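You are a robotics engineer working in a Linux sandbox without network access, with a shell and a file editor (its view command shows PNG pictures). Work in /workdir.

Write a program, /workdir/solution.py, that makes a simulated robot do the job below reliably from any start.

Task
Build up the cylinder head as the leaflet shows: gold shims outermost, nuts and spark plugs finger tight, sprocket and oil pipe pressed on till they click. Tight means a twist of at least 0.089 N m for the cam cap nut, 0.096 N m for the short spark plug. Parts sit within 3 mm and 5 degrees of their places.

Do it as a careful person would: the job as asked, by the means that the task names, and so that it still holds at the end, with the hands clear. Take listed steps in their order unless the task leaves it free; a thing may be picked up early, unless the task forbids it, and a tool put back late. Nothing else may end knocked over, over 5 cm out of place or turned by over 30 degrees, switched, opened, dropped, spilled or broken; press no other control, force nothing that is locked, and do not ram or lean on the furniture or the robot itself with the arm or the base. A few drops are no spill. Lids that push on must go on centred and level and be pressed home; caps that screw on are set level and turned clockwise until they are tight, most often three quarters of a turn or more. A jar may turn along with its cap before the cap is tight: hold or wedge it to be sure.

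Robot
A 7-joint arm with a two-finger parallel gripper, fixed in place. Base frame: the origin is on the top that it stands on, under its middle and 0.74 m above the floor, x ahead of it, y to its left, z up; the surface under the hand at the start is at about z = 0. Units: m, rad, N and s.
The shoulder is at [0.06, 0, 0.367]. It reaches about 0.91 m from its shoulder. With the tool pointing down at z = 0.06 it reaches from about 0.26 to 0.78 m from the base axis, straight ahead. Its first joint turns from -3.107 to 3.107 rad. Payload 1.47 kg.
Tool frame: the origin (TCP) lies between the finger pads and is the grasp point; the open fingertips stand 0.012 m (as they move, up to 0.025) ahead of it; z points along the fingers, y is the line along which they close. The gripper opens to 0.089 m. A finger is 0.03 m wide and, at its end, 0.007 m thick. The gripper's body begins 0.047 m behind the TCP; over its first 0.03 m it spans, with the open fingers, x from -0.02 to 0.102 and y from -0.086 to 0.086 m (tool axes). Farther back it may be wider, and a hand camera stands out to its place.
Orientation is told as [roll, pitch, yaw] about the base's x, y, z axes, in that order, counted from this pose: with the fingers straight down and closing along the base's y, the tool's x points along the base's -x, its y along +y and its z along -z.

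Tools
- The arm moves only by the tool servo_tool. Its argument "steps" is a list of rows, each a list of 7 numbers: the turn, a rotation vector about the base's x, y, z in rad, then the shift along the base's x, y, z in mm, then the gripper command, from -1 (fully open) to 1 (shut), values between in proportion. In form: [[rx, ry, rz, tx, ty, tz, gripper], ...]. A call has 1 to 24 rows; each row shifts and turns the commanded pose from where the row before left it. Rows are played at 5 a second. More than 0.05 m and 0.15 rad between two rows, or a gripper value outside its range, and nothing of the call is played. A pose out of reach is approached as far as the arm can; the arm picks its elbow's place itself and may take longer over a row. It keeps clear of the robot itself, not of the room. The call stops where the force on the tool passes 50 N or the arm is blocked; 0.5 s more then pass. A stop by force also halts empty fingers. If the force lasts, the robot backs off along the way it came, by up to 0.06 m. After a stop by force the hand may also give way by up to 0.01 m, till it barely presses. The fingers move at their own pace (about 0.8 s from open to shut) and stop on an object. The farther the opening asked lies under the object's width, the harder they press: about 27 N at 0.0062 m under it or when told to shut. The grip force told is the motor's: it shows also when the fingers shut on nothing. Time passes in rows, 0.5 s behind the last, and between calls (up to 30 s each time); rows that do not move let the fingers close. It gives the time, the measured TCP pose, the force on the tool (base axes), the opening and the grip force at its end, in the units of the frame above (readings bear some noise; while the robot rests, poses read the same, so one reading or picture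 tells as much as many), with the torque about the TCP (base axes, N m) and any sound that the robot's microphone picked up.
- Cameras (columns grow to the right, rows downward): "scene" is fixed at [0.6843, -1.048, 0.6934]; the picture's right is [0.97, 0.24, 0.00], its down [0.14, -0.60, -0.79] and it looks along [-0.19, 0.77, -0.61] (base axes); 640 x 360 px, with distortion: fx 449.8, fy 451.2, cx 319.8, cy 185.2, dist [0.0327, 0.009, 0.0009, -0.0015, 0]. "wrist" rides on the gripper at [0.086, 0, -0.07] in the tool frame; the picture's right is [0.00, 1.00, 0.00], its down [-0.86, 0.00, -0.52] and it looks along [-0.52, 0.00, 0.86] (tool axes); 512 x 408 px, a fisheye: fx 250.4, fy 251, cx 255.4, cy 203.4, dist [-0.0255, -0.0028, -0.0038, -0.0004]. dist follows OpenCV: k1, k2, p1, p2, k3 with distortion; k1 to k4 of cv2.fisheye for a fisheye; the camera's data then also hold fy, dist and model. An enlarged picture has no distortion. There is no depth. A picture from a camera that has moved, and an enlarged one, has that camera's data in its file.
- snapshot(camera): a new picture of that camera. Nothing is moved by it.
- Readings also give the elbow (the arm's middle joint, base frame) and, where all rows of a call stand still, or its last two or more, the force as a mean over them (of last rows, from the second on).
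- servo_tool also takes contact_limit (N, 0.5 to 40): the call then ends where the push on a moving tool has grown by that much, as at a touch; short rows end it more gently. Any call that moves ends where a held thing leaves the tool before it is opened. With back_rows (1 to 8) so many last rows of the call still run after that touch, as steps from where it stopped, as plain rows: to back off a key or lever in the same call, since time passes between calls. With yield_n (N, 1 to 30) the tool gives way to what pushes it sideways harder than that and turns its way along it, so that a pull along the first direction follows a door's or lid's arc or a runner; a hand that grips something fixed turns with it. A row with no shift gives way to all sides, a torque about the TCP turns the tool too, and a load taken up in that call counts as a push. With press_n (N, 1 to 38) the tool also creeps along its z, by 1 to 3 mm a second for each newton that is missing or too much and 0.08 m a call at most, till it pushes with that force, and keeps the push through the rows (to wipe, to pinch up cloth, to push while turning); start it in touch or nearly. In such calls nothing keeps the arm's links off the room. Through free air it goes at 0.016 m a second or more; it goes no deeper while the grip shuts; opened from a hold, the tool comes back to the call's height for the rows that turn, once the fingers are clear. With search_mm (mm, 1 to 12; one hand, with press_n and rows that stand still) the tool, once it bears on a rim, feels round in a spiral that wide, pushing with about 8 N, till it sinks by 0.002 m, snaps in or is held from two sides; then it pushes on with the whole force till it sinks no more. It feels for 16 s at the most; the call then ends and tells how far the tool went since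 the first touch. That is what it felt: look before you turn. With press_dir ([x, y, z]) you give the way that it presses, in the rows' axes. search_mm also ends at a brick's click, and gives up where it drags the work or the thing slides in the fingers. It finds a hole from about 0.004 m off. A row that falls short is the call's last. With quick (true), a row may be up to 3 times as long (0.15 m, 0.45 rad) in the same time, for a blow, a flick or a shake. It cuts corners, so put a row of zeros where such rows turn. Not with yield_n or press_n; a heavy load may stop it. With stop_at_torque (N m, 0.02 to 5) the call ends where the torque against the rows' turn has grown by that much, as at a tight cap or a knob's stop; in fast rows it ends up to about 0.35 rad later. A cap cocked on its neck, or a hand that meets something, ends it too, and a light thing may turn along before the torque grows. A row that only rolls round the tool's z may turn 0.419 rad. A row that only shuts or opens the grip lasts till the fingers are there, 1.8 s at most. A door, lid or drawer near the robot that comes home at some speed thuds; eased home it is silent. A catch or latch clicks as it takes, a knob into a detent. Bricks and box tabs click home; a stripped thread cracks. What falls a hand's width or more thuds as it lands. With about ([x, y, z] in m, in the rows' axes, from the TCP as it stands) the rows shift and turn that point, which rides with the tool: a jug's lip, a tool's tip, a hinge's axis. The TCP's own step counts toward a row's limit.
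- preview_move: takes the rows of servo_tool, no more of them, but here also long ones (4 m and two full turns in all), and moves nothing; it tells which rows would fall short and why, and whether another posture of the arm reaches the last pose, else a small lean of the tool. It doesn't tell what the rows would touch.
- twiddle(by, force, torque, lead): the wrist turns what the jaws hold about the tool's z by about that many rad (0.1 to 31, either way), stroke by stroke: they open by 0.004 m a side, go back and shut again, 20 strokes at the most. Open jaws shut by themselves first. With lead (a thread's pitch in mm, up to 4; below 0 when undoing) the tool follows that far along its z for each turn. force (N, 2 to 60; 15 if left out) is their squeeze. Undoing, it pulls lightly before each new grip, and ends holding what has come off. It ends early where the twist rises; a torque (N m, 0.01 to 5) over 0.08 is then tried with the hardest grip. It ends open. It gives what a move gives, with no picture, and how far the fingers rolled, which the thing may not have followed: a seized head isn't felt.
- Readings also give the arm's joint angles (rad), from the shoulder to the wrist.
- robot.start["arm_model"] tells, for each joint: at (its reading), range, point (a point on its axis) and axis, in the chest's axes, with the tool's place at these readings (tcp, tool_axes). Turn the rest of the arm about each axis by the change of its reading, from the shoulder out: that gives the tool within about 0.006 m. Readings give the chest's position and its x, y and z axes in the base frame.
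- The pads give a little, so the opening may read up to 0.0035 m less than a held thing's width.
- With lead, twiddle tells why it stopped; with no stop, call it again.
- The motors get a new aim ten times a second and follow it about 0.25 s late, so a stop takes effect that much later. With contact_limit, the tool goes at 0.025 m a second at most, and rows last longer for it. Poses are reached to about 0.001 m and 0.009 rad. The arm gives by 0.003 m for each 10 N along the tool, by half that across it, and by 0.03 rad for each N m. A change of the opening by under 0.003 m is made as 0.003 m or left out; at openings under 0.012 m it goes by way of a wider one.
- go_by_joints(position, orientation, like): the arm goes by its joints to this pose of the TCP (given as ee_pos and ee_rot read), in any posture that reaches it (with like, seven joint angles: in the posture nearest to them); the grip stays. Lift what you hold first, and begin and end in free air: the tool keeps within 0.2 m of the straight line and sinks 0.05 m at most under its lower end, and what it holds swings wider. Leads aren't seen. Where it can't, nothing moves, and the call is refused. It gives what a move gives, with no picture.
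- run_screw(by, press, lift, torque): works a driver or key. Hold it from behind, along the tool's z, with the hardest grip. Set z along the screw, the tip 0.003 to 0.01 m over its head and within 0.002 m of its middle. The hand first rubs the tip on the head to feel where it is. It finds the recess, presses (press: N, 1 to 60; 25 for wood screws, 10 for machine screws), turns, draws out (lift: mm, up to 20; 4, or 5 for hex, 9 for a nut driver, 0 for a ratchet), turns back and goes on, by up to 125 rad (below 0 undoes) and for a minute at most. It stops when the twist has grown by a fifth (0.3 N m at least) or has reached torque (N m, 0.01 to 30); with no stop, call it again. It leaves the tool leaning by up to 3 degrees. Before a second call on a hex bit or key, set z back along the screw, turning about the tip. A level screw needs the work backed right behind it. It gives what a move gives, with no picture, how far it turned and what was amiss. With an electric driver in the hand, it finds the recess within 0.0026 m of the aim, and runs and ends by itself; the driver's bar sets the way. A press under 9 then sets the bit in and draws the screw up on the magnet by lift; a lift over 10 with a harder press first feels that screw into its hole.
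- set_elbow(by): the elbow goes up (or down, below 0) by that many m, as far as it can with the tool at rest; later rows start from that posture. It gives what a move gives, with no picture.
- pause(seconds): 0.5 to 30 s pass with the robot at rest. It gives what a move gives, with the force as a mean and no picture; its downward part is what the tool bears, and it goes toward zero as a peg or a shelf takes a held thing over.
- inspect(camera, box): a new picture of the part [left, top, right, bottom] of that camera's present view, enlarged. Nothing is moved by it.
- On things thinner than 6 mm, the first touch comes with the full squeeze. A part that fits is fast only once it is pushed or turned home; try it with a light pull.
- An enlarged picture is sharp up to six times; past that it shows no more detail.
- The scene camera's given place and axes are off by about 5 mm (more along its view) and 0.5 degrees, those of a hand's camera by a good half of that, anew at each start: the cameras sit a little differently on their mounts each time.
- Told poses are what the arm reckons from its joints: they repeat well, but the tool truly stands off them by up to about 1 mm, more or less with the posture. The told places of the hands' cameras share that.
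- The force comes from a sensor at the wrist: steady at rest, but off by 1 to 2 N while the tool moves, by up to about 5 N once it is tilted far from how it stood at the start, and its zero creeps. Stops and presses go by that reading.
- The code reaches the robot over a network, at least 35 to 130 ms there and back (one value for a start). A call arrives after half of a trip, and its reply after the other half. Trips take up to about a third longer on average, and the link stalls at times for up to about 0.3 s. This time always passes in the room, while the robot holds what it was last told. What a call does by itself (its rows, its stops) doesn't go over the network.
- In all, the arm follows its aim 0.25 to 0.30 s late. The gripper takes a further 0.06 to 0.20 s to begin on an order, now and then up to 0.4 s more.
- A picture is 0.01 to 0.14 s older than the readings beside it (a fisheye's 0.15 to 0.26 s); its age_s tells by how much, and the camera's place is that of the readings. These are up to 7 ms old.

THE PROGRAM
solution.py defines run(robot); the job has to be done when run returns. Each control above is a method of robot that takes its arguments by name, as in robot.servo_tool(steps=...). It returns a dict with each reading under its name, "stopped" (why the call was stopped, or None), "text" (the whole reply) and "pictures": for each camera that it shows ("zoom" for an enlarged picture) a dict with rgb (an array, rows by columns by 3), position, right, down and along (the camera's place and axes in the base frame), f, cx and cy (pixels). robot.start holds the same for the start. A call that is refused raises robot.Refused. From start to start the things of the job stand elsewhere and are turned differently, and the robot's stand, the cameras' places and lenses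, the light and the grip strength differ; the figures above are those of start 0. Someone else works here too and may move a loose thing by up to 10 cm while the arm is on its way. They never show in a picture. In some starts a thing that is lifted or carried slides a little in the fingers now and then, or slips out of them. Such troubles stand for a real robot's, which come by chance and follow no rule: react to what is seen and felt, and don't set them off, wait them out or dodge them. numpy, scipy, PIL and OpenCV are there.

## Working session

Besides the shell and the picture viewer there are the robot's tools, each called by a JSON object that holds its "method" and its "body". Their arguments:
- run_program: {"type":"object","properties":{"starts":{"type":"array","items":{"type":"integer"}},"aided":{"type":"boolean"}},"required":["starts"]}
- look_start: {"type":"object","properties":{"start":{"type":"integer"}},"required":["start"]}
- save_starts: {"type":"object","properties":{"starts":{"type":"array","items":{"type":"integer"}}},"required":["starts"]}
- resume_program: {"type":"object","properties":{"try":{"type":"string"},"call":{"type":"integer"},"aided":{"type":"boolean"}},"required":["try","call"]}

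Start 0 reads:
t: 0.0
ee_pos: [0.4574, -0.0738, 0.3279]
ee_rot: [0.0, -0.002, 0.0]
contact_force: [0.0, 0.0, 0.0]
ft_torque: [0.0, 0.0, 0.0]
opening: 0.0888
gripper_force: 0.0
joint angles: [-1.728, -0.935, 1.178, 2.197, 0.845, 1.471, 2.264]
elbow: [0.1432, 0.2138, 0.5569]
chest position: [-0.0, 0.0001, 0.3669]
chest axes: [[1.0, 0.0004, 0.0], [-0.0004, 1.0, 0.0], [0.0, 0.0, 1.0]]
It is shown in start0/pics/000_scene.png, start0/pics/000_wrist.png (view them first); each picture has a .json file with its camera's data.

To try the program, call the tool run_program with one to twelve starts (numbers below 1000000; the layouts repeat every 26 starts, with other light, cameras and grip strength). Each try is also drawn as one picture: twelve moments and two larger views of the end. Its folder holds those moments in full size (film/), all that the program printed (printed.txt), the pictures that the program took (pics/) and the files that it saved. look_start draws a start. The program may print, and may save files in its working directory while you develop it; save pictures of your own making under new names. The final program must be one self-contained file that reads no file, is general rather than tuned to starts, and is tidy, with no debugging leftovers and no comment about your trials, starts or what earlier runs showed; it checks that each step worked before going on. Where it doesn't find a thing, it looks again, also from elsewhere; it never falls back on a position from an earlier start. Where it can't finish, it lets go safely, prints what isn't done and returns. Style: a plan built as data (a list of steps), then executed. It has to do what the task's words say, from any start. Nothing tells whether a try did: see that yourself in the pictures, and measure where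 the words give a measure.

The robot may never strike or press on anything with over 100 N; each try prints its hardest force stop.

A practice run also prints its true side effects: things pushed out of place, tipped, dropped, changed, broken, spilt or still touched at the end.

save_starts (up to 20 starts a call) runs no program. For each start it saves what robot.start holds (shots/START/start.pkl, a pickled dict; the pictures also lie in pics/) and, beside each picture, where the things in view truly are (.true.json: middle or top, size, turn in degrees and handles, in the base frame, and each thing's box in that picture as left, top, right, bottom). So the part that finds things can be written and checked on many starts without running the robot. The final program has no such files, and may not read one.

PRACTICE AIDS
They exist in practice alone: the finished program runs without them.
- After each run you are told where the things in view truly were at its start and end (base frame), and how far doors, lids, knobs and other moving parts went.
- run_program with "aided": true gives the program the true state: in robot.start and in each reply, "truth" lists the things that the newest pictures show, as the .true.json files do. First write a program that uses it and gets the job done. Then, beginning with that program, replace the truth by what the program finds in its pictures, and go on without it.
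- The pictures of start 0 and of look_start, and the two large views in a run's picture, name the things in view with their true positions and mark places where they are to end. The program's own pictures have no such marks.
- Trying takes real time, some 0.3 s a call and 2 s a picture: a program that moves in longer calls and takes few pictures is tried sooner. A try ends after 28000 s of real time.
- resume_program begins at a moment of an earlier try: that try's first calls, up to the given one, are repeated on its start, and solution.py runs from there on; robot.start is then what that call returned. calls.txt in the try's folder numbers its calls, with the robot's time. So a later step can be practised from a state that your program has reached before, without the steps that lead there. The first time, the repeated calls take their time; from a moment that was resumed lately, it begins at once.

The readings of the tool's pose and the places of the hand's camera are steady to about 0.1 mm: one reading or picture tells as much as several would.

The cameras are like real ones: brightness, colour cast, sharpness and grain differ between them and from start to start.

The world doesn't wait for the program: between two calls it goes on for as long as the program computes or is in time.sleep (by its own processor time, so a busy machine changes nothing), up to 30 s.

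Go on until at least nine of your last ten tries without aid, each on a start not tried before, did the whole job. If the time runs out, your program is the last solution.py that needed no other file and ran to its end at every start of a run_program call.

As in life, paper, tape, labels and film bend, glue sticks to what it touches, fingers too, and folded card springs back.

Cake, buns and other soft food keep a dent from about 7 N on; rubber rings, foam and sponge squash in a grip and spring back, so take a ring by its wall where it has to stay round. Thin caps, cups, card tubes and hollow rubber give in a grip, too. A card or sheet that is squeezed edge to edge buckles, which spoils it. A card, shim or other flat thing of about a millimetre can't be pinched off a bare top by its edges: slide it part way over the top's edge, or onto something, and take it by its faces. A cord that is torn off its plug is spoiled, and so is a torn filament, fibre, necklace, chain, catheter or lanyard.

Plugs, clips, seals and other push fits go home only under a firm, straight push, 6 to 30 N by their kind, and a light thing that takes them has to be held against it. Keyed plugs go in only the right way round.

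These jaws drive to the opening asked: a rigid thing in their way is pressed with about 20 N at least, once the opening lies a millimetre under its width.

```bash
cd /workdir; ls -laR . | head -50; cat start0/pics/*.json; nproc; free -g; python3 -c "import cv2, numpy, scipy; print(cv2.__version__, numpy.__version__, scipy.__version__)"
```

```text
.:
total 16
drwxr-xr-x  4 agent agent 4096 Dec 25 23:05 .
drwxr-xr-x 22 root  root  4096 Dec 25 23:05 ..
drwxr-xr-x  2 agent agent 4096 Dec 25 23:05 pics
drwxr-xr-x  3 agent agent 4096 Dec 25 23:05 start0

./pics:
total 8
drwxr-xr-x 2 agent agent 4096 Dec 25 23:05 .
drwxr-xr-x 4 agent agent 4096 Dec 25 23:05 ..

./start0:
total 12
drwxr-xr-x 3 agent agent 4096 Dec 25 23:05 .
drwxr-xr-x 4 agent agent 4096 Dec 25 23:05 ..
drwxr-xr-x 2 agent agent 4096 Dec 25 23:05 pics

./start0/pics:
total 736
drwxr-xr-x 2 agent agent   4096 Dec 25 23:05 .
drwxr-xr-x 3 agent agent   4096 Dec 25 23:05 ..
-rw-r--r-- 1 agent agent    273 Jan  1  1970 000_scene.json
-rw-r--r-- 1 agent agent 400356 Jan  1  1970 000_scene.png
-rw-r--r-- 1 agent agent    268 Jan  1  1970 000_wrist.json
-rw-r--r-- 1 agent agent 331970 Jan  1  1970 000_wrist.png
{"position": [0.6843, -1.048, 0.6934], "right": [0.9719, 0.2354, 0.0], "down": [0.1446, -0.5971, -0.789], "along": [-0.1858, 0.7669, -0.6143], "f": 449.8, "cx": 319.8, "cy": 185.2, "fy": 451.2, "dist": [0.0327, 0.009, 0.0009, -0.0015, 0], "model": "radial", "age_s": 0.075}{"position": [0.371, -0.0742, 0.3973], "right": [0.0, 1.0, -0.0001], "down": [0.8541, 0.0001, 0.52], "along": [0.52, -0.0001, -0.8541], "f": 250.4, "cx": 255.4, "cy": 203.4, "fy": 251.0, "dist": [-0.0255, -0.0028, -0.0038, -0.0004], "model": "fisheye", "age_s": 0.226}2
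               total        used        free      shared  buff/cache   available
Mem:               3           0           3           0           0           3
Swap:              0           0           0
4.12.0 2.3.5 1.16.1
```

View /workdir/start0/pics/000_scene.png

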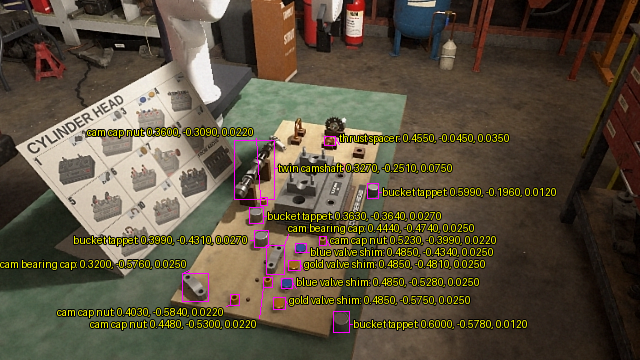

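View /workdir/start0/pics/000_wrist.png

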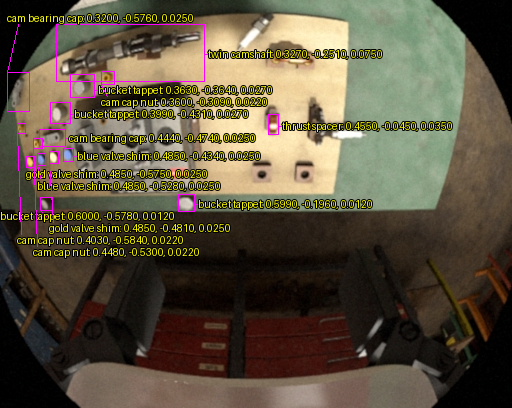

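{"method": "save_starts", "body": {"starts": [0,1,2,3,4,5,6,7,8,9,10,11,12]}}

```text
shots/0: start.pkl, pics/000_scene.true.json, pics/000_wrist.true.json
shots/1: start.pkl, pics/000_scene.true.json, pics/000_wrist.true.json
start 2: the simulator could not run this start; take another
shots/3: start.pkl, pics/000_scene.true.json, pics/000_wrist.true.json
shots/4: start.pkl, pics/000_scene.true.json, pics/000_wrist.true.json
shots/5: start.pkl, pics/000_scene.true.json, pics/000_wrist.true.json
shots/6: start.pkl, pics/000_scene.true.json, pics/000_wrist.true.json
shots/7: start.pkl, pics/000_scene.true.json, pics/000_wrist.true.json
shots/8: start.pkl, pics/000_scene.true.json, pics/000_wrist.true.json
shots/9: start.pkl, pics/000_scene.true.json, pics/000_wrist.true.json
shots/10: start.pkl, pics/000_scene.true.json, pics/000_wrist.true.json
shots/11: start.pkl, pics/000_scene.true.json, pics/000_wrist.true.json
shots/12: start.pkl, pics/000_scene.true.json, pics/000_wrist.true.json
```

{"method": "save_starts", "body": {"starts": [13,14,15,16,17,18,19,20,21,22,23,24,25]}}

```text
shots/13: start.pkl, pics/000_scene.true.json, pics/000_wrist.true.json
shots/14: start.pkl, pics/000_scene.true.json, pics/000_wrist.true.json
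shots/15: start.pkl, pics/000_scene.true.json, pics/000_wrist.true.json
shots/16: start.pkl, pics/000_scene.true.json, pics/000_wrist.true.json
shots/17: start.pkl, pics/000_scene.true.json, pics/000_wrist.true.json
shots/18: start.pkl, pics/000_scene.true.json, pics/000_wrist.true.json
shots/19: start.pkl, pics/000_scene.true.json, pics/000_wrist.true.json
shots/20: start.pkl, pics/000_scene.true.json, pics/000_wrist.true.json
shots/21: start.pkl, pics/000_scene.true.json, pics/000_wrist.true.json
shots/22: start.pkl, pics/000_scene.true.json, pics/000_wrist.true.json
shots/23: start.pkl, pics/000_scene.true.json, pics/000_wrist.true.json
shots/24: start.pkl, pics/000_scene.true.json, pics/000_wrist.true.json
shots/25: start.pkl, pics/000_scene.true.json, pics/000_wrist.true.json
```

```bash
cd /workdir; ls -R shots/0; python3 -c "
import json,pickle
for c in ['scene','wrist']:
    d=json.load(open(f'shots/0/pics/000_{c}.true.json'))
    print(type(d), d.keys() if isinstance(d,dict) else len(d))
    for t in (d if isinstance(d,list) else d['things']): print(t)
s=pickle.load(open('shots/0/start.pkl','rb'))
for k,v in s.items():
    if k!='pictures': print(k,v)
print({k:list(v.keys()) for k,v in s['pictures'].items()})
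"
```

```text
shots/0:
pics
start.pkl

shots/0/pics:
000_scene.json
000_scene.png
000_scene.true.json
000_wrist.json
000_wrist.png
000_wrist.true.json
<class 'dict'> dict_keys(['time_s', 'things'])
{'name': 'bucket tappet', 'centre': [0.363, -0.364, 0.027], 'size': [0.027, 0.027, 0.024], 'yaw': 53.0, 'tilt': 0, 'foot_top_z': [0.015, 0.039], 'box': [249, 207, 263, 223]}
{'name': 'gold valve shim', 'centre': [0.485, -0.575, 0.025], 'size': [0.022, 0.022, 0.004], 'yaw': 90.0, 'tilt': 0, 'foot_top_z': [0.023, 0.027], 'box': [273, 297, 285, 309]}
{'name': 'bucket tappet', 'centre': [0.399, -0.431, 0.027], 'size': [0.027, 0.027, 0.024], 'yaw': -159.0, 'tilt': 0, 'foot_top_z': [0.015, 0.039], 'box': [254, 230, 268, 247]}
{'name': 'blue valve shim', 'centre': [0.485, -0.528, 0.025], 'size': [0.022, 0.022, 0.004], 'yaw': 90.0, 'tilt': 0, 'foot_top_z': [0.023, 0.027], 'box': [281, 278, 292, 288]}
{'name': 'bucket tappet', 'centre': [0.6, -0.578, 0.012], 'size': [0.027, 0.027, 0.024], 'yaw': -180.0, 'tilt': 0, 'foot_top_z': [0.0, 0.024], 'box': [333, 311, 349, 332]}
{'name': 'blue valve shim', 'centre': [0.485, -0.434, 0.025], 'size': [0.022, 0.022, 0.004], 'yaw': 90.0, 'tilt': 0, 'foot_top_z': [0.023, 0.027], 'box': [295, 243, 306, 252]}
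{'name': 'bucket tappet', 'centre': [0.599, -0.196, 0.012], 'size': [0.027, 0.027, 0.024], 'yaw': -115.0, 'tilt': 0, 'foot_top_z': [0.0, 0.024], 'box': [367, 183, 378, 198]}
{'name': 'gold valve shim', 'centre': [0.485, -0.481, 0.025], 'size': [0.022, 0.022, 0.004], 'yaw': 90.0, 'tilt': 0, 'foot_top_z': [0.023, 0.027], 'box': [288, 260, 300, 270]}
{'name': 'twin camshaft', 'centre': [0.327, -0.251, 0.075], 'size': [0.029, 0.029, 0.229], 'yaw': -109.0, 'tilt': 90, 'foot_top_z': [0.061, 0.09], 'box': [234, 140, 274, 199]}
{'name': 'cam bearing cap', 'centre': [0.32, -0.576, 0.025], 'size': [0.018, 0.064, 0.019], 'yaw': 58.0, 'tilt': 0, 'foot_top_z': [0.015, 0.034], 'box': [182, 273, 208, 301]}
{'name': 'cam bearing cap', 'centre': [0.444, -0.474, 0.025], 'size': [0.018, 0.064, 0.019], 'yaw': -1.0, 'tilt': 0, 'foot_top_z': [0.015, 0.034], 'box': [266, 245, 284, 274]}
{'name': 'thrust spacer', 'centre': [0.455, -0.045, 0.035], 'size': [0.028, 0.028, 0.01], 'yaw': -180.0, 'tilt': 90, 'foot_top_z': [0.021, 0.049], 'box': [324, 136, 335, 145]}
{'name': 'cam cap nut', 'centre': [0.403, -0.584, 0.022], 'size': [0.013, 0.015, 0.013], 'yaw': 7.0, 'tilt': 0, 'foot_top_z': [0.015, 0.028], 'box': [230, 294, 239, 305]}
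{'name': 'cam cap nut', 'centre': [0.448, -0.53, 0.022], 'size': [0.013, 0.015, 0.013], 'yaw': 177.0, 'tilt': 0, 'foot_top_z': [0.015, 0.028], 'box': [263, 277, 272, 287]}
{'name': 'cam cap nut', 'centre': [0.36, -0.309, 0.022], 'size': [0.013, 0.015, 0.013], 'yaw': -101.0, 'tilt': 0, 'foot_top_z': [0.015, 0.028], 'box': [260, 197, 267, 205]}
{'name': 'cam cap nut', 'centre': [0.523, -0.399, 0.022], 'size': [0.013, 0.015, 0.013], 'yaw': -141.0, 'tilt': 0, 'foot_top_z': [0.015, 0.028], 'box': [319, 236, 326, 245]}
<class 'dict'> dict_keys(['time_s', 'things'])
{'name': 'bucket tappet', 'centre': [0.363, -0.364, 0.027], 'size': [0.027, 0.027, 0.024], 'yaw': 53.0, 'tilt': 0, 'foot_top_z': [0.015, 0.039], 'box': [70, 74, 94, 97]}
{'name': 'gold valve shim', 'centre': [0.485, -0.575, 0.025], 'size': [0.022, 0.022, 0.004], 'yaw': 90.0, 'tilt': 0, 'foot_top_z': [0.023, 0.027], 'box': [26, 156, 34, 167]}
{'name': 'bucket tappet', 'centre': [0.399, -0.431, 0.027], 'size': [0.027, 0.027, 0.024], 'yaw': -159.0, 'tilt': 0, 'foot_top_z': [0.015, 0.039], 'box': [50, 102, 70, 123]}
{'name': 'blue valve shim', 'centre': [0.485, -0.528, 0.025], 'size': [0.022, 0.022, 0.004], 'yaw': 90.0, 'tilt': 0, 'foot_top_z': [0.023, 0.027], 'box': [37, 153, 45, 165]}
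{'name': 'bucket tappet', 'centre': [0.6, -0.578, 0.012], 'size': [0.027, 0.027, 0.024], 'yaw': -180.0, 'tilt': 0, 'foot_top_z': [0.0, 0.024], 'box': [40, 197, 52, 210]}
{'name': 'blue valve shim', 'centre': [0.485, -0.434, 0.025], 'size': [0.022, 0.022, 0.004], 'yaw': 90.0, 'tilt': 0, 'foot_top_z': [0.023, 0.027], 'box': [63, 148, 73, 161]}
{'name': 'bucket tappet', 'centre': [0.599, -0.196, 0.012], 'size': [0.027, 0.027, 0.024], 'yaw': -115.0, 'tilt': 0, 'foot_top_z': [0.0, 0.024], 'box': [178, 194, 194, 211]}
{'name': 'gold valve shim', 'centre': [0.485, -0.481, 0.025], 'size': [0.022, 0.022, 0.004], 'yaw': 90.0, 'tilt': 0, 'foot_top_z': [0.023, 0.027], 'box': [49, 151, 58, 163]}
{'name': 'twin camshaft', 'centre': [0.327, -0.251, 0.075], 'size': [0.029, 0.029, 0.229], 'yaw': -109.0, 'tilt': 90, 'foot_top_z': [0.061, 0.09], 'box': [56, 24, 204, 81]}
{'name': 'cam bearing cap', 'centre': [0.32, -0.576, 0.025], 'size': [0.018, 0.064, 0.019], 'yaw': 58.0, 'tilt': 0, 'foot_top_z': [0.015, 0.034], 'box': [7, 72, 29, 111]}
{'name': 'cam bearing cap', 'centre': [0.444, -0.474, 0.025], 'size': [0.018, 0.064, 0.019], 'yaw': -1.0, 'tilt': 0, 'foot_top_z': [0.015, 0.034], 'box': [39, 129, 65, 146]}
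{'name': 'thrust spacer', 'centre': [0.455, -0.045, 0.035], 'size': [0.028, 0.028, 0.01], 'yaw': -180.0, 'tilt': 90, 'foot_top_z': [0.021, 0.049], 'box': [268, 114, 278, 134]}
{'name': 'cam cap nut', 'centre': [0.403, -0.584, 0.022], 'size': [0.013, 0.015, 0.013], 'yaw': 7.0, 'tilt': 0, 'foot_top_z': [0.015, 0.028], 'box': [17, 123, 25, 133]}
{'name': 'cam cap nut', 'centre': [0.448, -0.53, 0.022], 'size': [0.013, 0.015, 0.013], 'yaw': 177.0, 'tilt': 0, 'foot_top_z': [0.015, 0.028], 'box': [33, 138, 42, 148]}
{'name': 'cam cap nut', 'centre': [0.36, -0.309, 0.022], 'size': [0.013, 0.015, 0.013], 'yaw': -101.0, 'tilt': 0, 'foot_top_z': [0.015, 0.028], 'box': [101, 71, 114, 84]}
{'name': 'cam cap nut', 'centre': [0.523, -0.399, 0.022], 'size': [0.013, 0.015, 0.013], 'yaw': -141.0, 'tilt': 0, 'foot_top_z': [0.015, 0.028]}
stopped None
text t: 0.0
ee_pos: [0.4574, -0.0738, 0.3279]
ee_rot: [0.0, -0.002, 0.0]
contact_force: [0.0, 0.0, 0.0]
ft_torque: [0.0, 0.0, 0.0]
opening: 0.0888
gripper_force: 0.0
joint angles: [-1.728, -0.935, 1.178, 2.197, 0.845, 1.471, 2.264]
elbow: [0.1432, 0.2138, 0.5569]
chest position: [-0.0, 0.0001, 0.3669]
chest axes: [[1.0, 0.0004, 0.0], [-0.0004, 1.0, 0.0], [0.0, 0.0, 1.0]]
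t 0.0
ee_pos [0.4574, -0.0738, 0.3279]
ee_rot [0.0, -0.002, 0.0]
contact_force [0.0, 0.0, 0.0]
ft_torque [0.0, 0.0, 0.0]
opening 0.0888
gripper_force 0.0
joint angles [-1.728, -0.935, 1.178, 2.197, 0.845, 1.471, 2.264]
elbow [0.1432, 0.2138, 0.5569]
chest position [-0.0, 0.0001, 0.3669]
chest axes [[1.0, 0.0004, 0.0], [-0.0004, 1.0, 0.0], [0.0, 0.0, 1.0]]
arm_model {'at': [-1.72805, -0.93637, 1.17722, 2.19824, 0.84544, 1.47114, 2.26334], 'range': [[-3.05433, 3.05433], [-2.02458, 2.05949], [-3.05433, 3.05433], [-0.05236, 3.15905], [-3.05433, 3.05433], [-1.65806, 3.10669], [-3.05433, 3.05433]], 'point': [[0.06, 0.0, 0.0], [0.06, 0.0, 0.0], [0.097, 0.2331, 0.1737], [0.143, 0.2137, 0.1899], [0.4085, -0.0155, 0.2076], [0.4085, -0.0155, 0.2076], [0.4572, -0.074, 0.1108]], 'axis': [[0.0, 0.0, 1.0], [0.9877, -0.1567, 0.0], [0.1262, 0.7955, 0.5927], [0.4645, 0.4806, -0.7438], [0.6355, -0.7658, -0.0979], [0.7696, 0.6385, 0.0013], [0.0021, -0.0004, -1.0]], 'slides': [False, False, False, False, False, False, False], 'tcp': [0.4575, -0.0741, -0.039], 'tool_axes': [[-1.0, 0.0001, -0.0021], [0.0001, 1.0, -0.0004], [0.0021, -0.0004, -1.0]]}
{'scene': ['position', 'right', 'down', 'along', 'f', 'cx', 'cy', 'fy', 'dist', 'model', 'age_s', 'rgb'], 'wrist': ['position', 'right', 'down', 'along', 'f', 'cx', 'cy', 'fy', 'dist', 'model', 'age_s', 'rgb']}
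```

```bash
cd /workdir; mkdir -p v; python3 -c "
import pickle,cv2,numpy as np
ims=[]
for s in [0,1,3,4,5,6,7,8,9]:
    d=pickle.load(open(f'shots/{s}/start.pkl','rb'))
    im=d['pictures']['scene']['rgb'][:,:,::-1].copy()
    cv2.putText(im,str(s),(5,25),0,1,(0,255,255),2)
    ims.append(im)
cv2.imwrite('v/a.png',np.vstack([np.hstack(ims[i*3:i*3+3]) for i in range(3)]))
for s in range(26):
    if s==2: continue
    d=pickle.load(open(f'shots/{s}/start.pkl','rb'))
    print(s,d['ee_pos'],d['ee_rot'],d['pictures']['scene']['position'],d['pictures']['scene']['f'],d['pictures']['wrist']['f'])
"
```

```text
0 [0.4574, -0.0738, 0.3279] [0.0, -0.002, 0.0] [ 0.6843 -1.048   0.6934] 449.8 250.4
1 [0.4499, -0.1086, 0.302] [0.0, 0.0, 0.002] [ 0.6776 -0.4548  1.0149] 437.4 250.4
3 [0.2852, -0.2824, 0.379] [0.0, 0.0, 0.002] [ 0.579  -0.5987  1.0316] 383.4 250.4
4 [0.4401, 0.3023, 0.2883] [0.0, 0.0, 0.002] [ 0.9312 -0.4354  0.5308] 488.5 250.4
5 [0.2952, 0.3098, 0.3524] [0.0, 0.0, 0.0] [0.7257 0.1705 1.038 ] 376.7 250.4
6 [0.1813, 0.4282, 0.2868] [0.0, 0.0, 0.0] [0.5551 0.4041 1.0887] 447.3 250.4
7 [0.1667, 0.315, 0.2823] [0.0, 0.0, -0.002] [0.4466 0.6743 1.005 ] 387.4 250.4
8 [0.4533, 0.0929, 0.3374] [0.0, 0.0, -0.002] [0.8544 0.0832 1.0068] 366.9 250.4
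9 [0.454, -0.0909, 0.3597] [0.0, 0.0, 0.002] [0.8028 0.4151 1.0226] 459.1 250.4
10 [0.4562, -0.0792, 0.3372] [0.0, 0.0, 0.002] [0.5587 0.3343 1.0714] 449.7 250.4
11 [0.3862, 0.1348, 0.3848] [-0.002, 0.0, 0.002] [0.7969 0.3314 0.971 ] 488.5 250.4
12 [0.4231, 0.1912, 0.3647] [0.002, -0.002, -0.002] [ 0.1977 -0.6863  0.8662] 409.0 250.4
13 [0.142, -0.4316, 0.3337] [0.0, 0.0, 0.0] [ 0.5388 -1.3949  0.9471] 488.5 250.4
14 [0.4187, 0.1969, 0.3503] [0.0, 0.0, 0.0] [0.7341 0.35   1.048 ] 403.2 250.4
15 [0.4116, 0.2019, 0.3691] [0.0, 0.0, 0.0] [0.688  0.458  1.0468] 488.5 250.4
16 [0.4329, 0.0744, 0.3298] [0.0, -0.002, 0.0] [0.7096 0.4568 1.0427] 440.2 250.4
17 [0.3567, -0.3183, 0.3292] [0.0, 0.0, 0.0] [ 0.694  -1.073   0.6699] 440.2 250.4
18 [0.3098, -0.4001, 0.3065] [0.0, 0.0, 0.0] [ 0.7405 -0.4192  1.0443] 457.4 250.4
19 [0.2243, 0.2912, 0.3534] [0.0, 0.0, 0.0] [0.7801 0.5162 1.0249] 435.5 250.4
20 [0.453, 0.0963, 0.384] [0.0, 0.0, -0.002] [ 0.8177 -0.118   1.0013] 455.3 250.4
21 [0.2928, 0.4117, 0.299] [0.0, 0.0, 0.0] [0.7812 0.0485 1.0101] 411.3 250.4
22 [0.4348, 0.245, 0.3662] [0.0, -0.002, 0.0] [0.8556 0.4768 1.002 ] 476.2 250.4
23 [0.4875, 0.0872, 0.3305] [-0.004, -0.002, 0.0] [ 0.6424 -0.2892  1.0112] 405.6 250.4
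24 [0.3447, -0.3878, 0.3392] [0.0, 0.002, 0.002] [ 0.7204 -0.148   1.031 ] 472.1 250.4
25 [0.2324, 0.3615, 0.355] [0.0, 0.0, 0.0] [0.6448 0.0118 0.9921] 429.0 250.4
```

View /workdir/v/a.png

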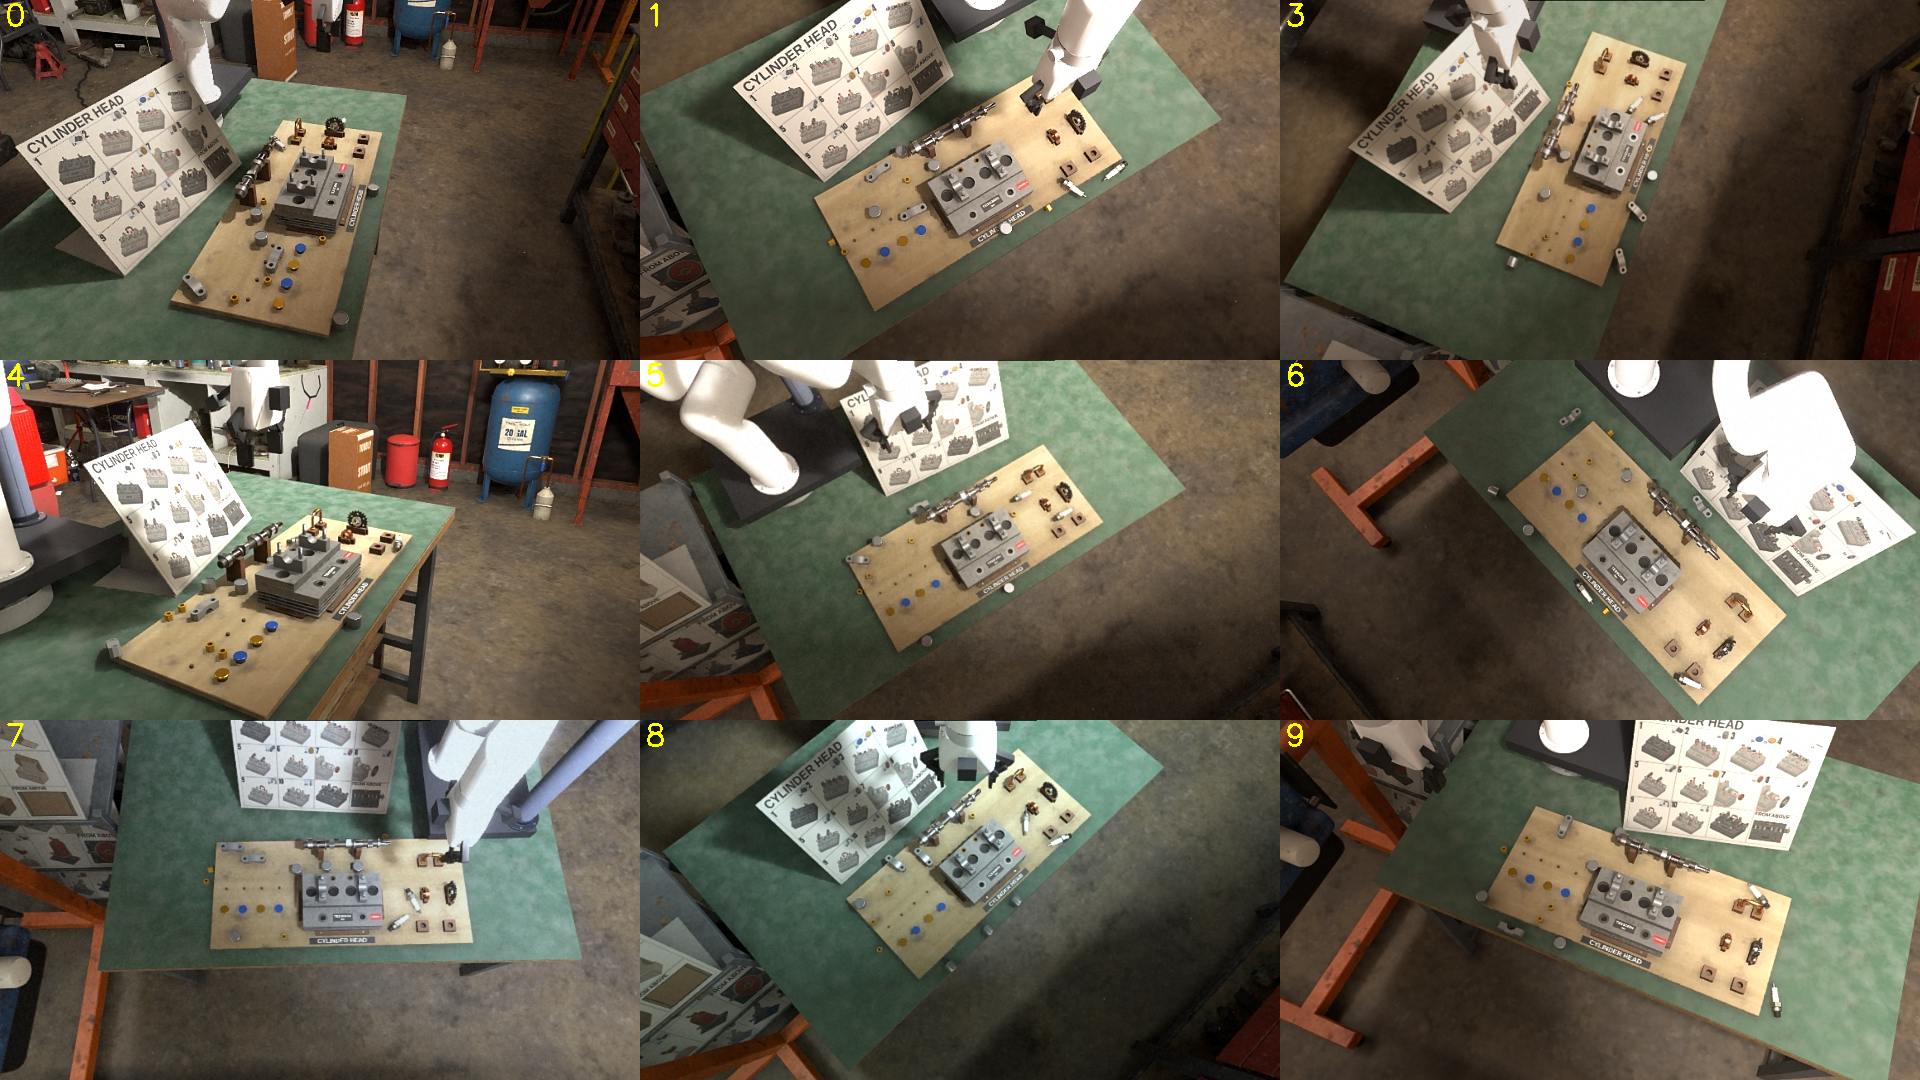

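```bash
cd /workdir; cat > solution.py <<'E'
import json
def run(robot):
    print(json.dumps(robot.start.get('truth'),indent=0).replace('\n',' '))
    for box in ([90,0,320,185],[100,50,200,130],[170,0,290,80],[130,100,230,180],[200,50,320,130],[280,130,400,250],[380,90,500,200],[250,95,370,165],[180,160,300,280]):
        r=robot.inspect(camera='scene',box=box)
        z=r['pictures']['zoom']
        print(z['rgb'].shape,{k:v for k,v in z.items() if k!='rgb'})
    print(r['text']); print(r.keys()); print(dir(robot))
E
```

```text
(no output)
```

{"method": "run_program", "body": {"starts": [1], "aided": true}}

```text
start 1: the program ran to its end; ended at 1 s after 9 calls; force stops 0; side effects: none; picture: runs/003_start1/film.png
truly, at the start (base frame, m): bucket tappet middle [0.395, -0.503, 0.027], turned -99.0 degrees; gold valve shim middle [0.485, -0.575, 0.025], turned 90.0 degrees; bucket tappet middle [0.369, -0.332, 0.027], turned 49.0 degrees; blue valve shim middle [0.485, -0.528, 0.025], turned 90.0 degrees; bucket tappet middle [0.299, -0.379, 0.027], turned -2.0 degrees; blue valve shim middle [0.485, -0.434, 0.025], turned 90.0 degrees; bucket tappet middle [0.583, -0.269, 0.027], turned 125.0 degrees; gold valve shim middle [0.485, -0.481, 0.025], turned 90.0 degrees; twin camshaft middle [0.327, -0.251, 0.075], turned -79.0 degrees; cam bearing cap middle [0.44, -0.428, 0.025], turned -4.0 degrees; cam bearing cap middle [0.313, -0.45, 0.025], turned 8.0 degrees; thrust spacer middle [0.455, -0.045, 0.035], turned -180.0 degrees; cam cap nut middle [0.399, -0.621, 0.007], turned -153.0 degrees; cam cap nut middle [0.438, -0.604, 0.022], turned -146.0 degrees; cam cap nut middle [0.365, -0.402, 0.022], turned 87.0 degrees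; cam cap nut middle [0.593, -0.15, 0.007], turned 89.0 degrees
truly, at the end (base frame, m): bucket tappet middle [0.395, -0.503, 0.027], turned -99.0 degrees; gold valve shim middle [0.485, -0.575, 0.025], turned 90.0 degrees; bucket tappet middle [0.369, -0.332, 0.027], turned 49.0 degrees; blue valve shim middle [0.485, -0.528, 0.025], turned 90.0 degrees; bucket tappet middle [0.299, -0.379, 0.027], turned -2.0 degrees; blue valve shim middle [0.485, -0.434, 0.025], turned 90.0 degrees; bucket tappet middle [0.583, -0.269, 0.027], turned 125.0 degrees; gold valve shim middle [0.485, -0.481, 0.025], turned 90.0 degrees; twin camshaft middle [0.327, -0.251, 0.075], turned -79.0 degrees; cam bearing cap middle [0.44, -0.428, 0.025], turned -4.0 degrees; cam bearing cap middle [0.313, -0.45, 0.025], turned 8.0 degrees; thrust spacer middle [0.455, -0.045, 0.035], turned -180.0 degrees; cam cap nut middle [0.399, -0.621, 0.007], turned -153.0 degrees; cam cap nut middle [0.438, -0.604, 0.022], turned -146.0 degrees; cam cap nut middle [0.365, -0.402, 0.022], turned 87.0 degrees; cam cap nut middle [0.593, -0.15, 0.007], turned 89.0 degrees
.    ]), 'down': array([ 0.8204, -0.5012, -0.2752]), 'along': array([-0.2348,  0.1434, -0.9614]), 'f': 1971.8, 'cx': 1078.0, 'cy': 604.3, 'age_s': 0.073}
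(358, 640, 3) {'position': array([ 0.6776, -0.4548,  1.0149]), 'right': array([0.5213, 0.8533, 0.    ]), 'down': array([ 0.8204, -0.5012, -0.2752]), 'along': array([-0.2348,  0.1434, -0.9614]), 'f': 1973.8, 'cx': 721.9, 'cy': 828.9, 'age_s': 0.097}
(358, 640, 3) {'position': array([ 0.6776, -0.4548,  1.0149]), 'right': array([0.5213, 0.8533, 0.    ]), 'down': array([ 0.8204, -0.5012, -0.2752]), 'along': array([-0.2348,  0.1434, -0.9614]), 'f': 1971.8, 'cx': 945.9, 'cy': 381.7, 'age_s': 0.087}
(358, 640, 3) {'position': array([ 0.6776, -0.4548,  1.0149]), 'right': array([0.5213, 0.8533, 0.    ]), 'down': array([ 0.8204, -0.5012, -0.2752]), 'along': array([-0.2348,  0.1434, -0.9614]), 'f': 1969.7, 'cx': 588.0, 'cy': 605.5, 'age_s': 0.103}
(358, 640, 3) {'position': array([ 0.6776, -0.4548,  1.0149]), 'right': array([0.5213, 0.8533, 0.    ]), 'down': array([ 0.8204, -0.5012, -0.2752]), 'along': array([-0.2348,  0.1434, -0.9614]), 'f': 1310.4, 'cx': 259.4, 'cy': 164.9, 'age_s': 0.083}
(358, 640, 3) {'position': array([ 0.6776, -0.4548,  1.0149]), 'right': array([0.5213, 0.8533, 0.    ]), 'down': array([ 0.8204, -0.5012, -0.2752]), 'along': array([-0.2348,  0.1434, -0.9614]), 'f': 1430.9, 'cx': -72.1, 'cy': 310.0, 'age_s': 0.073}
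(358, 640, 3) {'position': array([ 0.6776, -0.4548,  1.0149]), 'right': array([0.5213, 0.8533, 0.    ]), 'down': array([ 0.8204, -0.5012, -0.2752]), 'along': array([-0.2348,  0.1434, -0.9614]), 'f': 2249.8, 'cx': 370.0, 'cy': 461.9, 'age_s': 0.086}
(358, 640, 3) {'position': array([ 0.6776, -0.4548,  1.0149]), 'right': array([0.5213, 0.8533, 0.    ]), 'down': array([ 0.8204, -0.5012, -0.2752]), 'along': array([-0.2348,  0.1434, -0.9614]), 'f': 1313.1, 'cx': 558.3, 'cy': 75.3, 'age_s': 0.076}
3.00 times; it has an f, cx and cy of its own
dict_keys(['stopped', 'text', '3.00 times; it has an f, cx and cy of its own', 'truth', 'pictures'])
['Refused', '__class__', '__delattr__', '__dict__', '__dir__', '__doc__', '__eq__', '__firstlineno__', '__format__', '__ge__', '__getattr__', '__getattribute__', '__getstate__', '__gt__', '__hash__', '__init__', '__init_subclass__', '__le__', '__lt__', '__module__', '__ne__', '__new__', '__reduce__', '__reduce_ex__', '__repr__', '__setattr__', '__sizeof__', '__static_attributes__', '__str__', '__subclasshook__', '__weakref__', '_answer', '_n', 'start']
```

```bash
cd /workdir; ls runs/003_start1 runs/003_start1/pics; cat runs/003_start1/calls.txt; head -c 1500 runs/003_start1/printed.txt; python3 -c "
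import cv2,glob,numpy as np
fs=sorted(glob.glob('runs/003_start1/pics/*zoom*.png'))
ims=[cv2.imread(f) for f in fs]
cv2.imwrite('v/a.png',np.vstack([np.hstack(ims[i*3:i*3+3]) for i in range(3)]))
"
```

```text
runs/003_start1:
calls.txt
film
film.png
pics
printed.txt
solution.py

runs/003_start1/pics:
000_scene.json
000_scene.png
000_wrist.json
000_wrist.png
001_zoom.json
001_zoom.png
002_zoom.json
002_zoom.png
003_zoom.json
003_zoom.png
004_zoom.json
004_zoom.png
005_zoom.json
005_zoom.png
006_zoom.json
006_zoom.png
007_zoom.json
007_zoom.png
008_zoom.json
008_zoom.png
009_zoom.json
009_zoom.png
1 0.1 s inspect
2 0.2 s inspect
3 0.3 s inspect
4 0.4 s inspect
5 0.5 s inspect
6 0.6 s inspect
7 0.7 s inspect
8 0.8 s inspect
9 0.8 s inspect
[ { "name": "bucket tappet", "centre": [ 0.395, -0.503, 0.027 ], "size": [ 0.027, 0.027, 0.024 ], "yaw": -99.0, "tilt": 0, "foot_top_z": [ 0.015, 0.039 ] }, { "name": "gold valve shim", "centre": [ 0.485, -0.575, 0.025 ], "size": [ 0.022, 0.022, 0.004 ], "yaw": 90.0, "tilt": 0, "foot_top_z": [ 0.023, 0.027 ] }, { "name": "bucket tappet", "centre": [ 0.369, -0.332, 0.027 ], "size": [ 0.027, 0.027, 0.024 ], "yaw": 49.0, "tilt": 0, "foot_top_z": [ 0.015, 0.039 ] }, { "name": "blue valve shim", "centre": [ 0.485, -0.528, 0.025 ], "size": [ 0.022, 0.022, 0.004 ], "yaw": 90.0, "tilt": 0, "foot_top_z": [ 0.023, 0.027 ] }, { "name": "bucket tappet", "centre": [ 0.299, -0.379, 0.027 ], "size": [ 0.027, 0.027, 0.024 ], "yaw": -2.0, "tilt": 0, "foot_top_z": [ 0.015, 0.039 ] }, { "name": "blue valve shim", "centre": [ 0.485, -0.434, 0.025 ], "size": [ 0.022, 0.022, 0.004 ], "yaw": 90.0, "tilt": 0, "foot_top_z": [ 0.023, 0.027 ] }, { "name": "bucket tappet", "centre": [ 0.583, -0.269, 0.027 ], "size": [ 0.027, 0.027, 0.024 ], "yaw": 125.0, "tilt": 0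, "foot_top_z": [ 0.015, 0.039 ] }, { "name": "gold valve shim", "centre": [ 0.485, -0.481, 0.025 ], "size": [ 0.022, 0.022, 0.004 ], "yaw": 90.0, "tilt": 0, "foot_top_z": [ 0.023, 0.027 ] }, { "name": "twin camshaft", "centre": [ 0.327, -0.251, 0.075 ], "size": [ 0.029, 0.029, 0.229 ], "yaw": -79.0, "tilt": 90, "foot_top_z": [ 0.061, 0.09 ] }, { "name": "cam bearing cap", "centre": [ 0.44, -0.428, 0.025 ], "size": [ 0.018, 0.064, 0.019 ], "yaw
```

View /workdir/v/a.png

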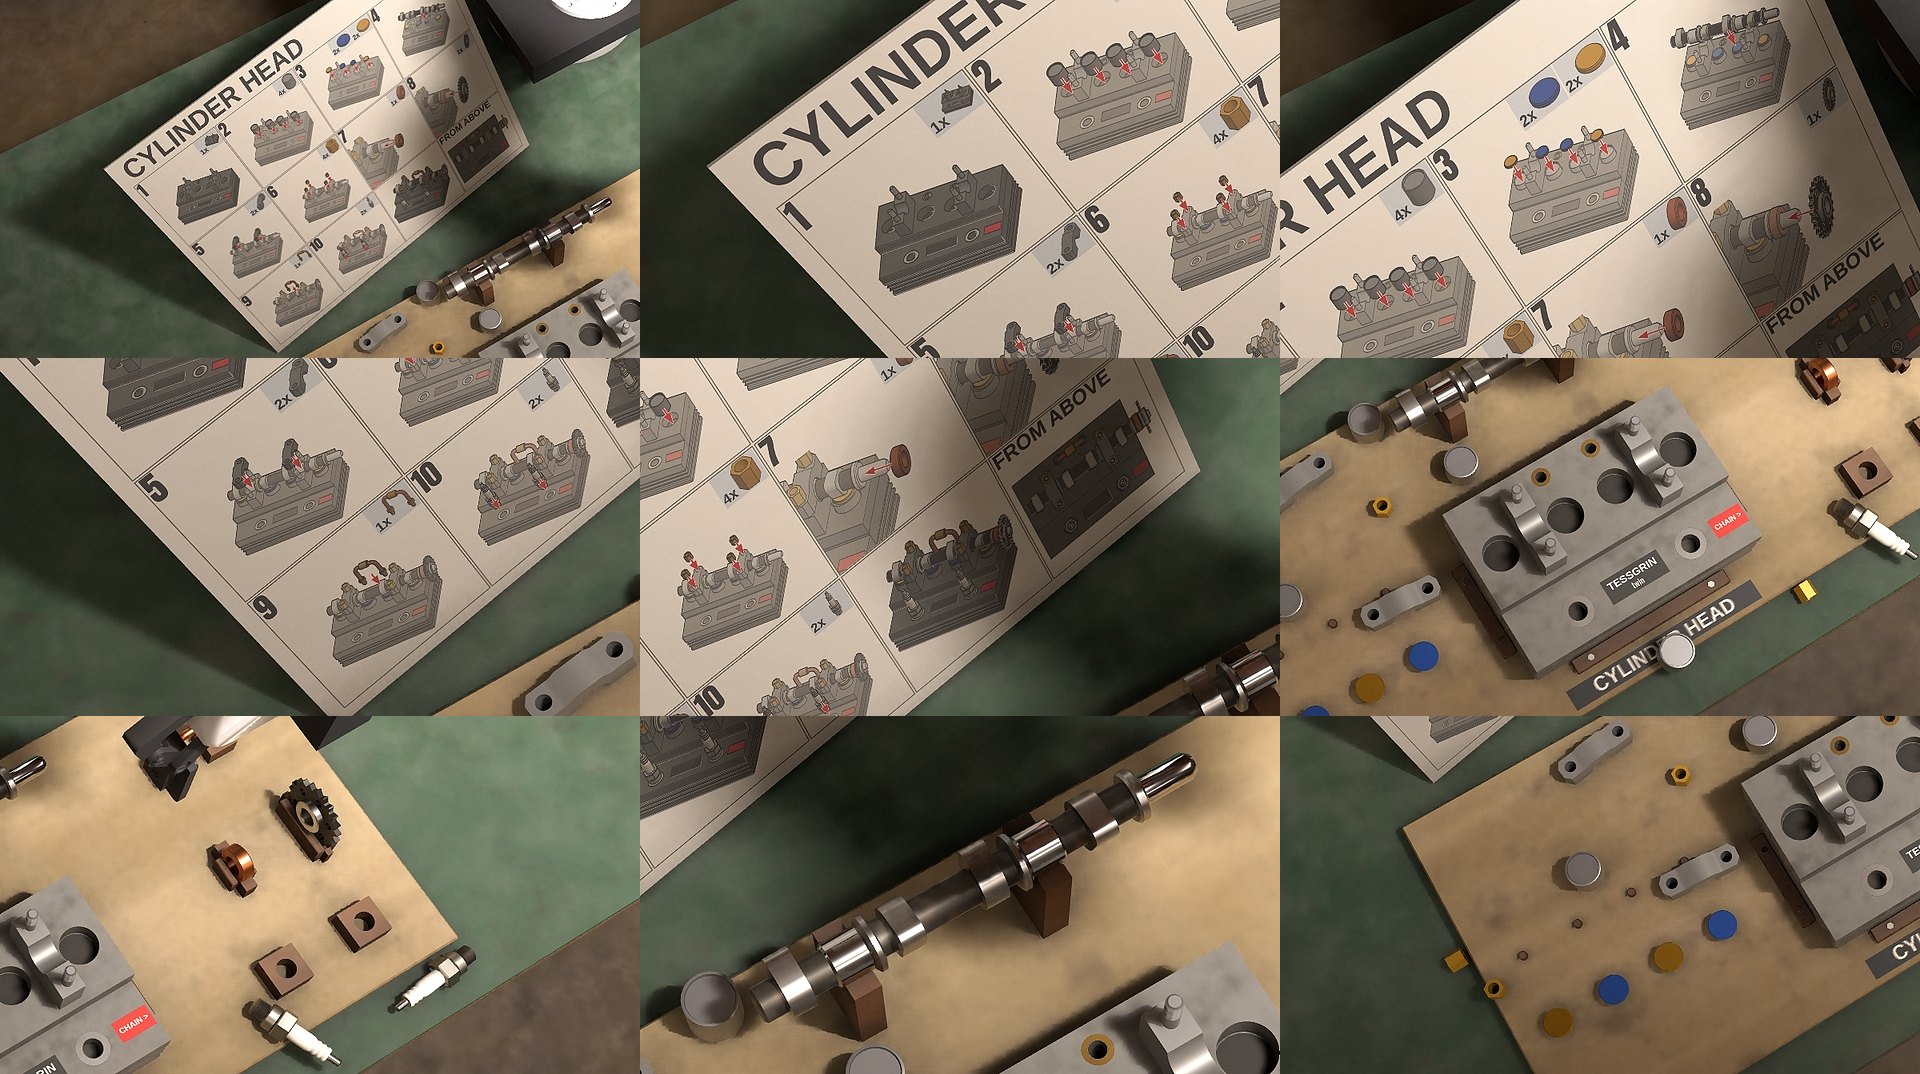

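```bash
cd /workdir; cat > tab.py <<'E'
import json,numpy as np
def things(s):
    T={}
    for c in ['scene','wrist']:
        for t in json.load(open(f'shots/{s}/pics/000_{c}.true.json'))['things']:
            T[(t['name'],tuple(t['centre']))]=t
    return list(T.values())
if __name__=='__main__':
  names=set()
  for s in range(26):
    if s==2: continue
    T=things(s)
    names|={(t['name'],tuple(t['size'])) for t in T}
    sh=[t for t in T if 'shim' in t['name']]
    a=np.radians(sh[0]['yaw']); 
    o=np.mean([t['centre'] for t in sh],0)
    R=np.array([[np.cos(a),np.sin(a)],[-np.sin(a),np.cos(a)]])
    out=f"{s} n={len(T)} yaw{sh[0]['yaw']:.0f} o={o.round(3)} | "
    for t in T:
        p=R@(np.array(t['centre'][:2])-o[:2])*1000
        if 'shim' in t['name']: out+=t['name'][0]+f"{p[0]:.0f} "; continue
        if t['tilt']==0 and t['name'][:3] not in('twi',): continue
        out+=f"[{t['name'].split()[-1][:4]} {p[0]:.0f},{p[1]:.0f},{t['centre'][2]*1000:.0f} y{(t['yaw']-sh[0]['yaw']+180)%360-180:.0f} t{t['tilt']}] "
    print(out)
  print(names)
E
python3 tab.py
```

```text
0 n=16 yaw90 o=[ 0.485 -0.504  0.025] | g-70 b-24 b70 g23 [cams 253,158,75 y161 t90] [spac 459,30,35 y90 t90] 
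1 n=16 yaw90 o=[ 0.485 -0.504  0.025] | g-70 b-24 b70 g23 [cams 253,158,75 y-169 t90] [spac 459,30,35 y90 t90] [nut -117,86,7 y117 t90] [nut 354,-108,7 y-1 t90] 
3 n=16 yaw90 o=[ 0.485 -0.504  0.025] | g-70 [tapp -132,138,13 y90 t90] b-24 b70 g23 [cams 253,158,75 y-167 t90] [cap -29,-120,17 y-52 t21] [cap 107,-115,20 y159 t20] [spac 459,30,35 y90 t90] 
4 n=16 yaw90 o=[0.535 0.096 0.025] | g-70 b-24 b70 g23 [cams 253,158,75 y146 t90] [cap -92,205,20 y147 t20] [spac 460,30,35 y90 t90] 
5 n=16 yaw90 o=[0.535 0.146 0.025] | g-71 b-24 b70 g23 [cams 254,158,75 y155 t90] [cap 145,224,9 y147 t90] [spac 459,30,35 y90 t90] 
6 n=16 yaw90 o=[0.385 0.096 0.025] | [tapp -132,-113,13 y114 t90] g-70 b-24 b70 g23 [cams 253,158,75 y-159 t90] [cap -152,161,10 y175 t180] [cap 250,241,10 y83 t180] [spac 460,30,35 y90 t90] [nut 275,-110,7 y-2 t90] [nut -53,210,7 y-179 t90] 
7 n=16 yaw180 o=[0.604 0.385 0.025] | g-70 b-23 b70 g24 [cams 253,158,75 y177 t90] [spac 460,30,35 y90 t90] [nut -117,120,7 y-77 t90] 
8 n=16 yaw135 o=[ 0.7   -0.014  0.025] | g-71 [tapp 119,-134,13 y92 t89] b-23 [tapp -21,-134,13 y-4 t90] b70 [tapp 233,-129,14 y2 t90] g24 [cams 253,158,75 y-163 t90] [spac 459,30,35 y90 t90] 
9 n=16 yaw90 o=[0.435 0.096 0.025] | g-70 b-24 b70 g23 [cams 253,158,75 y-175 t90] [cap -12,-131,9 y100 t90] [spac 460,30,35 y90 t90] 
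10 n=16 yaw135 o=[ 0.7   -0.014  0.025] | [tapp 73,-127,13 y6 t90] g-71 b-23 b70 g24 [cams 253,158,75 y172 t90] [spac 459,30,35 y90 t90] [nut -37,222,7 y60 t90] 
11 n=16 yaw90 o=[0.485 0.096 0.025] | g-70 b-24 [tapp -32,231,13 y4 t90] b70 [tapp 166,230,13 y-178 t90] g23 [cams 253,158,75 y-159 t90] [cap -106,162,20 y-54 t20] [spac 460,30,35 y90 t90] 
12 n=16 yaw45 o=[ 0.411 -0.275  0.025] | g-70 b-23 b70 g23 [cams 253,158,75 y-90 t90] [spac 459,30,35 y90 t90] 
13 n=16 yaw90 o=[ 0.435 -0.554  0.025] | [tapp -54,-123,13 y176 t90] g-70 b-23 [tapp 304,-127,13 y-180 t90] b70 g23 [cams 254,158,75 y-149 t90] [cap 13,-117,9 y12 t90] [spac 460,30,35 y90 t90] 
14 n=16 yaw90 o=[0.535 0.096 0.025] | [tapp 28,224,13 y0 t90] g-70 b-24 b70 g23 [cams 253,158,75 y-91 t90] [spac 460,30,35 y90 t90] [nut 86,-118,7 y-178 t90] 
15 n=16 yaw90 o=[0.435 0.195 0.025] | [tapp -41,-133,13 y-2 t89] g-70 [tapp 152,-131,14 y-1 t90] b-23 b71 g24 [cams 254,158,75 y-132 t90] [spac 460,30,35 y90 t90] 
16 n=16 yaw90 o=[0.385 0.146 0.025] | g-71 b-24 [tapp 224,-128,13 y1 t90] b70 g23 [cams 254,158,75 y91 t90] [spac 459,30,35 y90 t90] 
17 n=16 yaw90 o=[ 0.385 -0.604  0.025] | g-70 b-23 [tapp 198,-123,13 y-1 t90] b70 g24 [cams 254,158,75 y168 t90] [cap 14,196,20 y-17 t20] [spac 460,30,35 y90 t90] 
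18 n=16 yaw90 o=[ 0.385 -0.604  0.025] | g-70 b-23 b70 g24 [cams 254,158,75 y-180 t90] [cap -81,220,19 y-166 t17] [spac 460,30,35 y90 t90] [nut -140,29,7 y154 t180] 
19 n=16 yaw90 o=[0.435 0.146 0.025] | g-71 b-24 b70 g23 [cams 254,158,75 y-163 t90] [cap -97,219,19 y-169 t18] [spac 459,30,35 y90 t90] 
20 n=16 yaw45 o=[ 0.411 -0.205  0.025] | g-71 [tapp 187,-133,13 y-178 t90] b-23 b70 g24 [cams 253,158,75 y-173 t90] [cap -72,-124,9 y79 t90] [spac 459,30,35 y90 t90] 
21 n=16 yaw90 o=[0.485 0.046 0.025] | [tapp -132,156,13 y91 t90] g-70 b-24 b70 g24 [cams 254,158,75 y161 t90] [spac 460,30,35 y90 t90] 
22 n=16 yaw90 o=[0.535 0.146 0.025] | g-71 [tapp -140,-78,14 y-90 t90] b-24 b70 g23 [cams 254,158,75 y-174 t90] [spac 459,30,35 y90 t90] 
23 n=16 yaw45 o=[ 0.446 -0.17   0.025] | g-70 b-24 b71 [tapp 115,-129,13 y-180 t90] g23 [cams 253,158,75 y-147 t90] [cap -84,205,20 y148 t20] [spac 460,30,35 y90 t90] 
24 n=16 yaw90 o=[ 0.535 -0.454  0.025] | [tapp 94,222,13 y179 t90] g-70 [tapp 84,-129,13 y90 t89] b-23 b70 g24 [cams 254,158,75 y-169 t90] [cap -48,-107,20 y126 t20] [spac 460,30,35 y90 t90] 
25 n=16 yaw90 o=[0.435 0.096 0.025] | g-70 b-24 b70 g23 [cams 253,158,75 y90 t90] [spac 460,30,35 y90 t90] [nut 306,216,7 y-98 t90] 
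{('twin camshaft', (0.029, 0.029, 0.229)), ('thrust spacer', (0.028, 0.028, 0.01)), ('bucket tappet', (0.027, 0.027, 0.024)), ('cam cap nut', (0.013, 0.015, 0.013)), ('gold valve shim', (0.022, 0.022, 0.004)), ('cam bearing cap', (0.018, 0.064, 0.019)), ('blue valve shim', (0.022, 0.022, 0.004))}
```

```bash
cd /workdir; python3 -c "
import pickle,cv2,numpy as np
ims=[]
for s in range(10,26):
    d=pickle.load(open(f'shots/{s}/start.pkl','rb'))
    im=d['pictures']['scene']['rgb'][:,:,::-1].copy()
    cv2.putText(im,str(s),(5,25),0,1,(0,255,255),2)
    ims.append(cv2.resize(im,(480,270),interpolation=cv2.INTER_AREA))
cv2.imwrite('v/a.png',np.vstack([np.hstack(ims[i*4:i*4+4]) for i in range(4)]))
"; pip list 2>/dev/null | head -40; python3 --version; which gcc g++ cc
```

```text
Python 3.13.15which: no gcc in (/usr/local/sbin:/usr/local/bin:/usr/sbin:/usr/bin:/sbin:/bin)
which: no g++ in (/usr/local/sbin:/usr/local/bin:/usr/sbin:/usr/bin:/sbin:/bin)
which: no cc in (/usr/local/sbin:/usr/local/bin:/usr/sbin:/usr/bin:/sbin:/bin)
```

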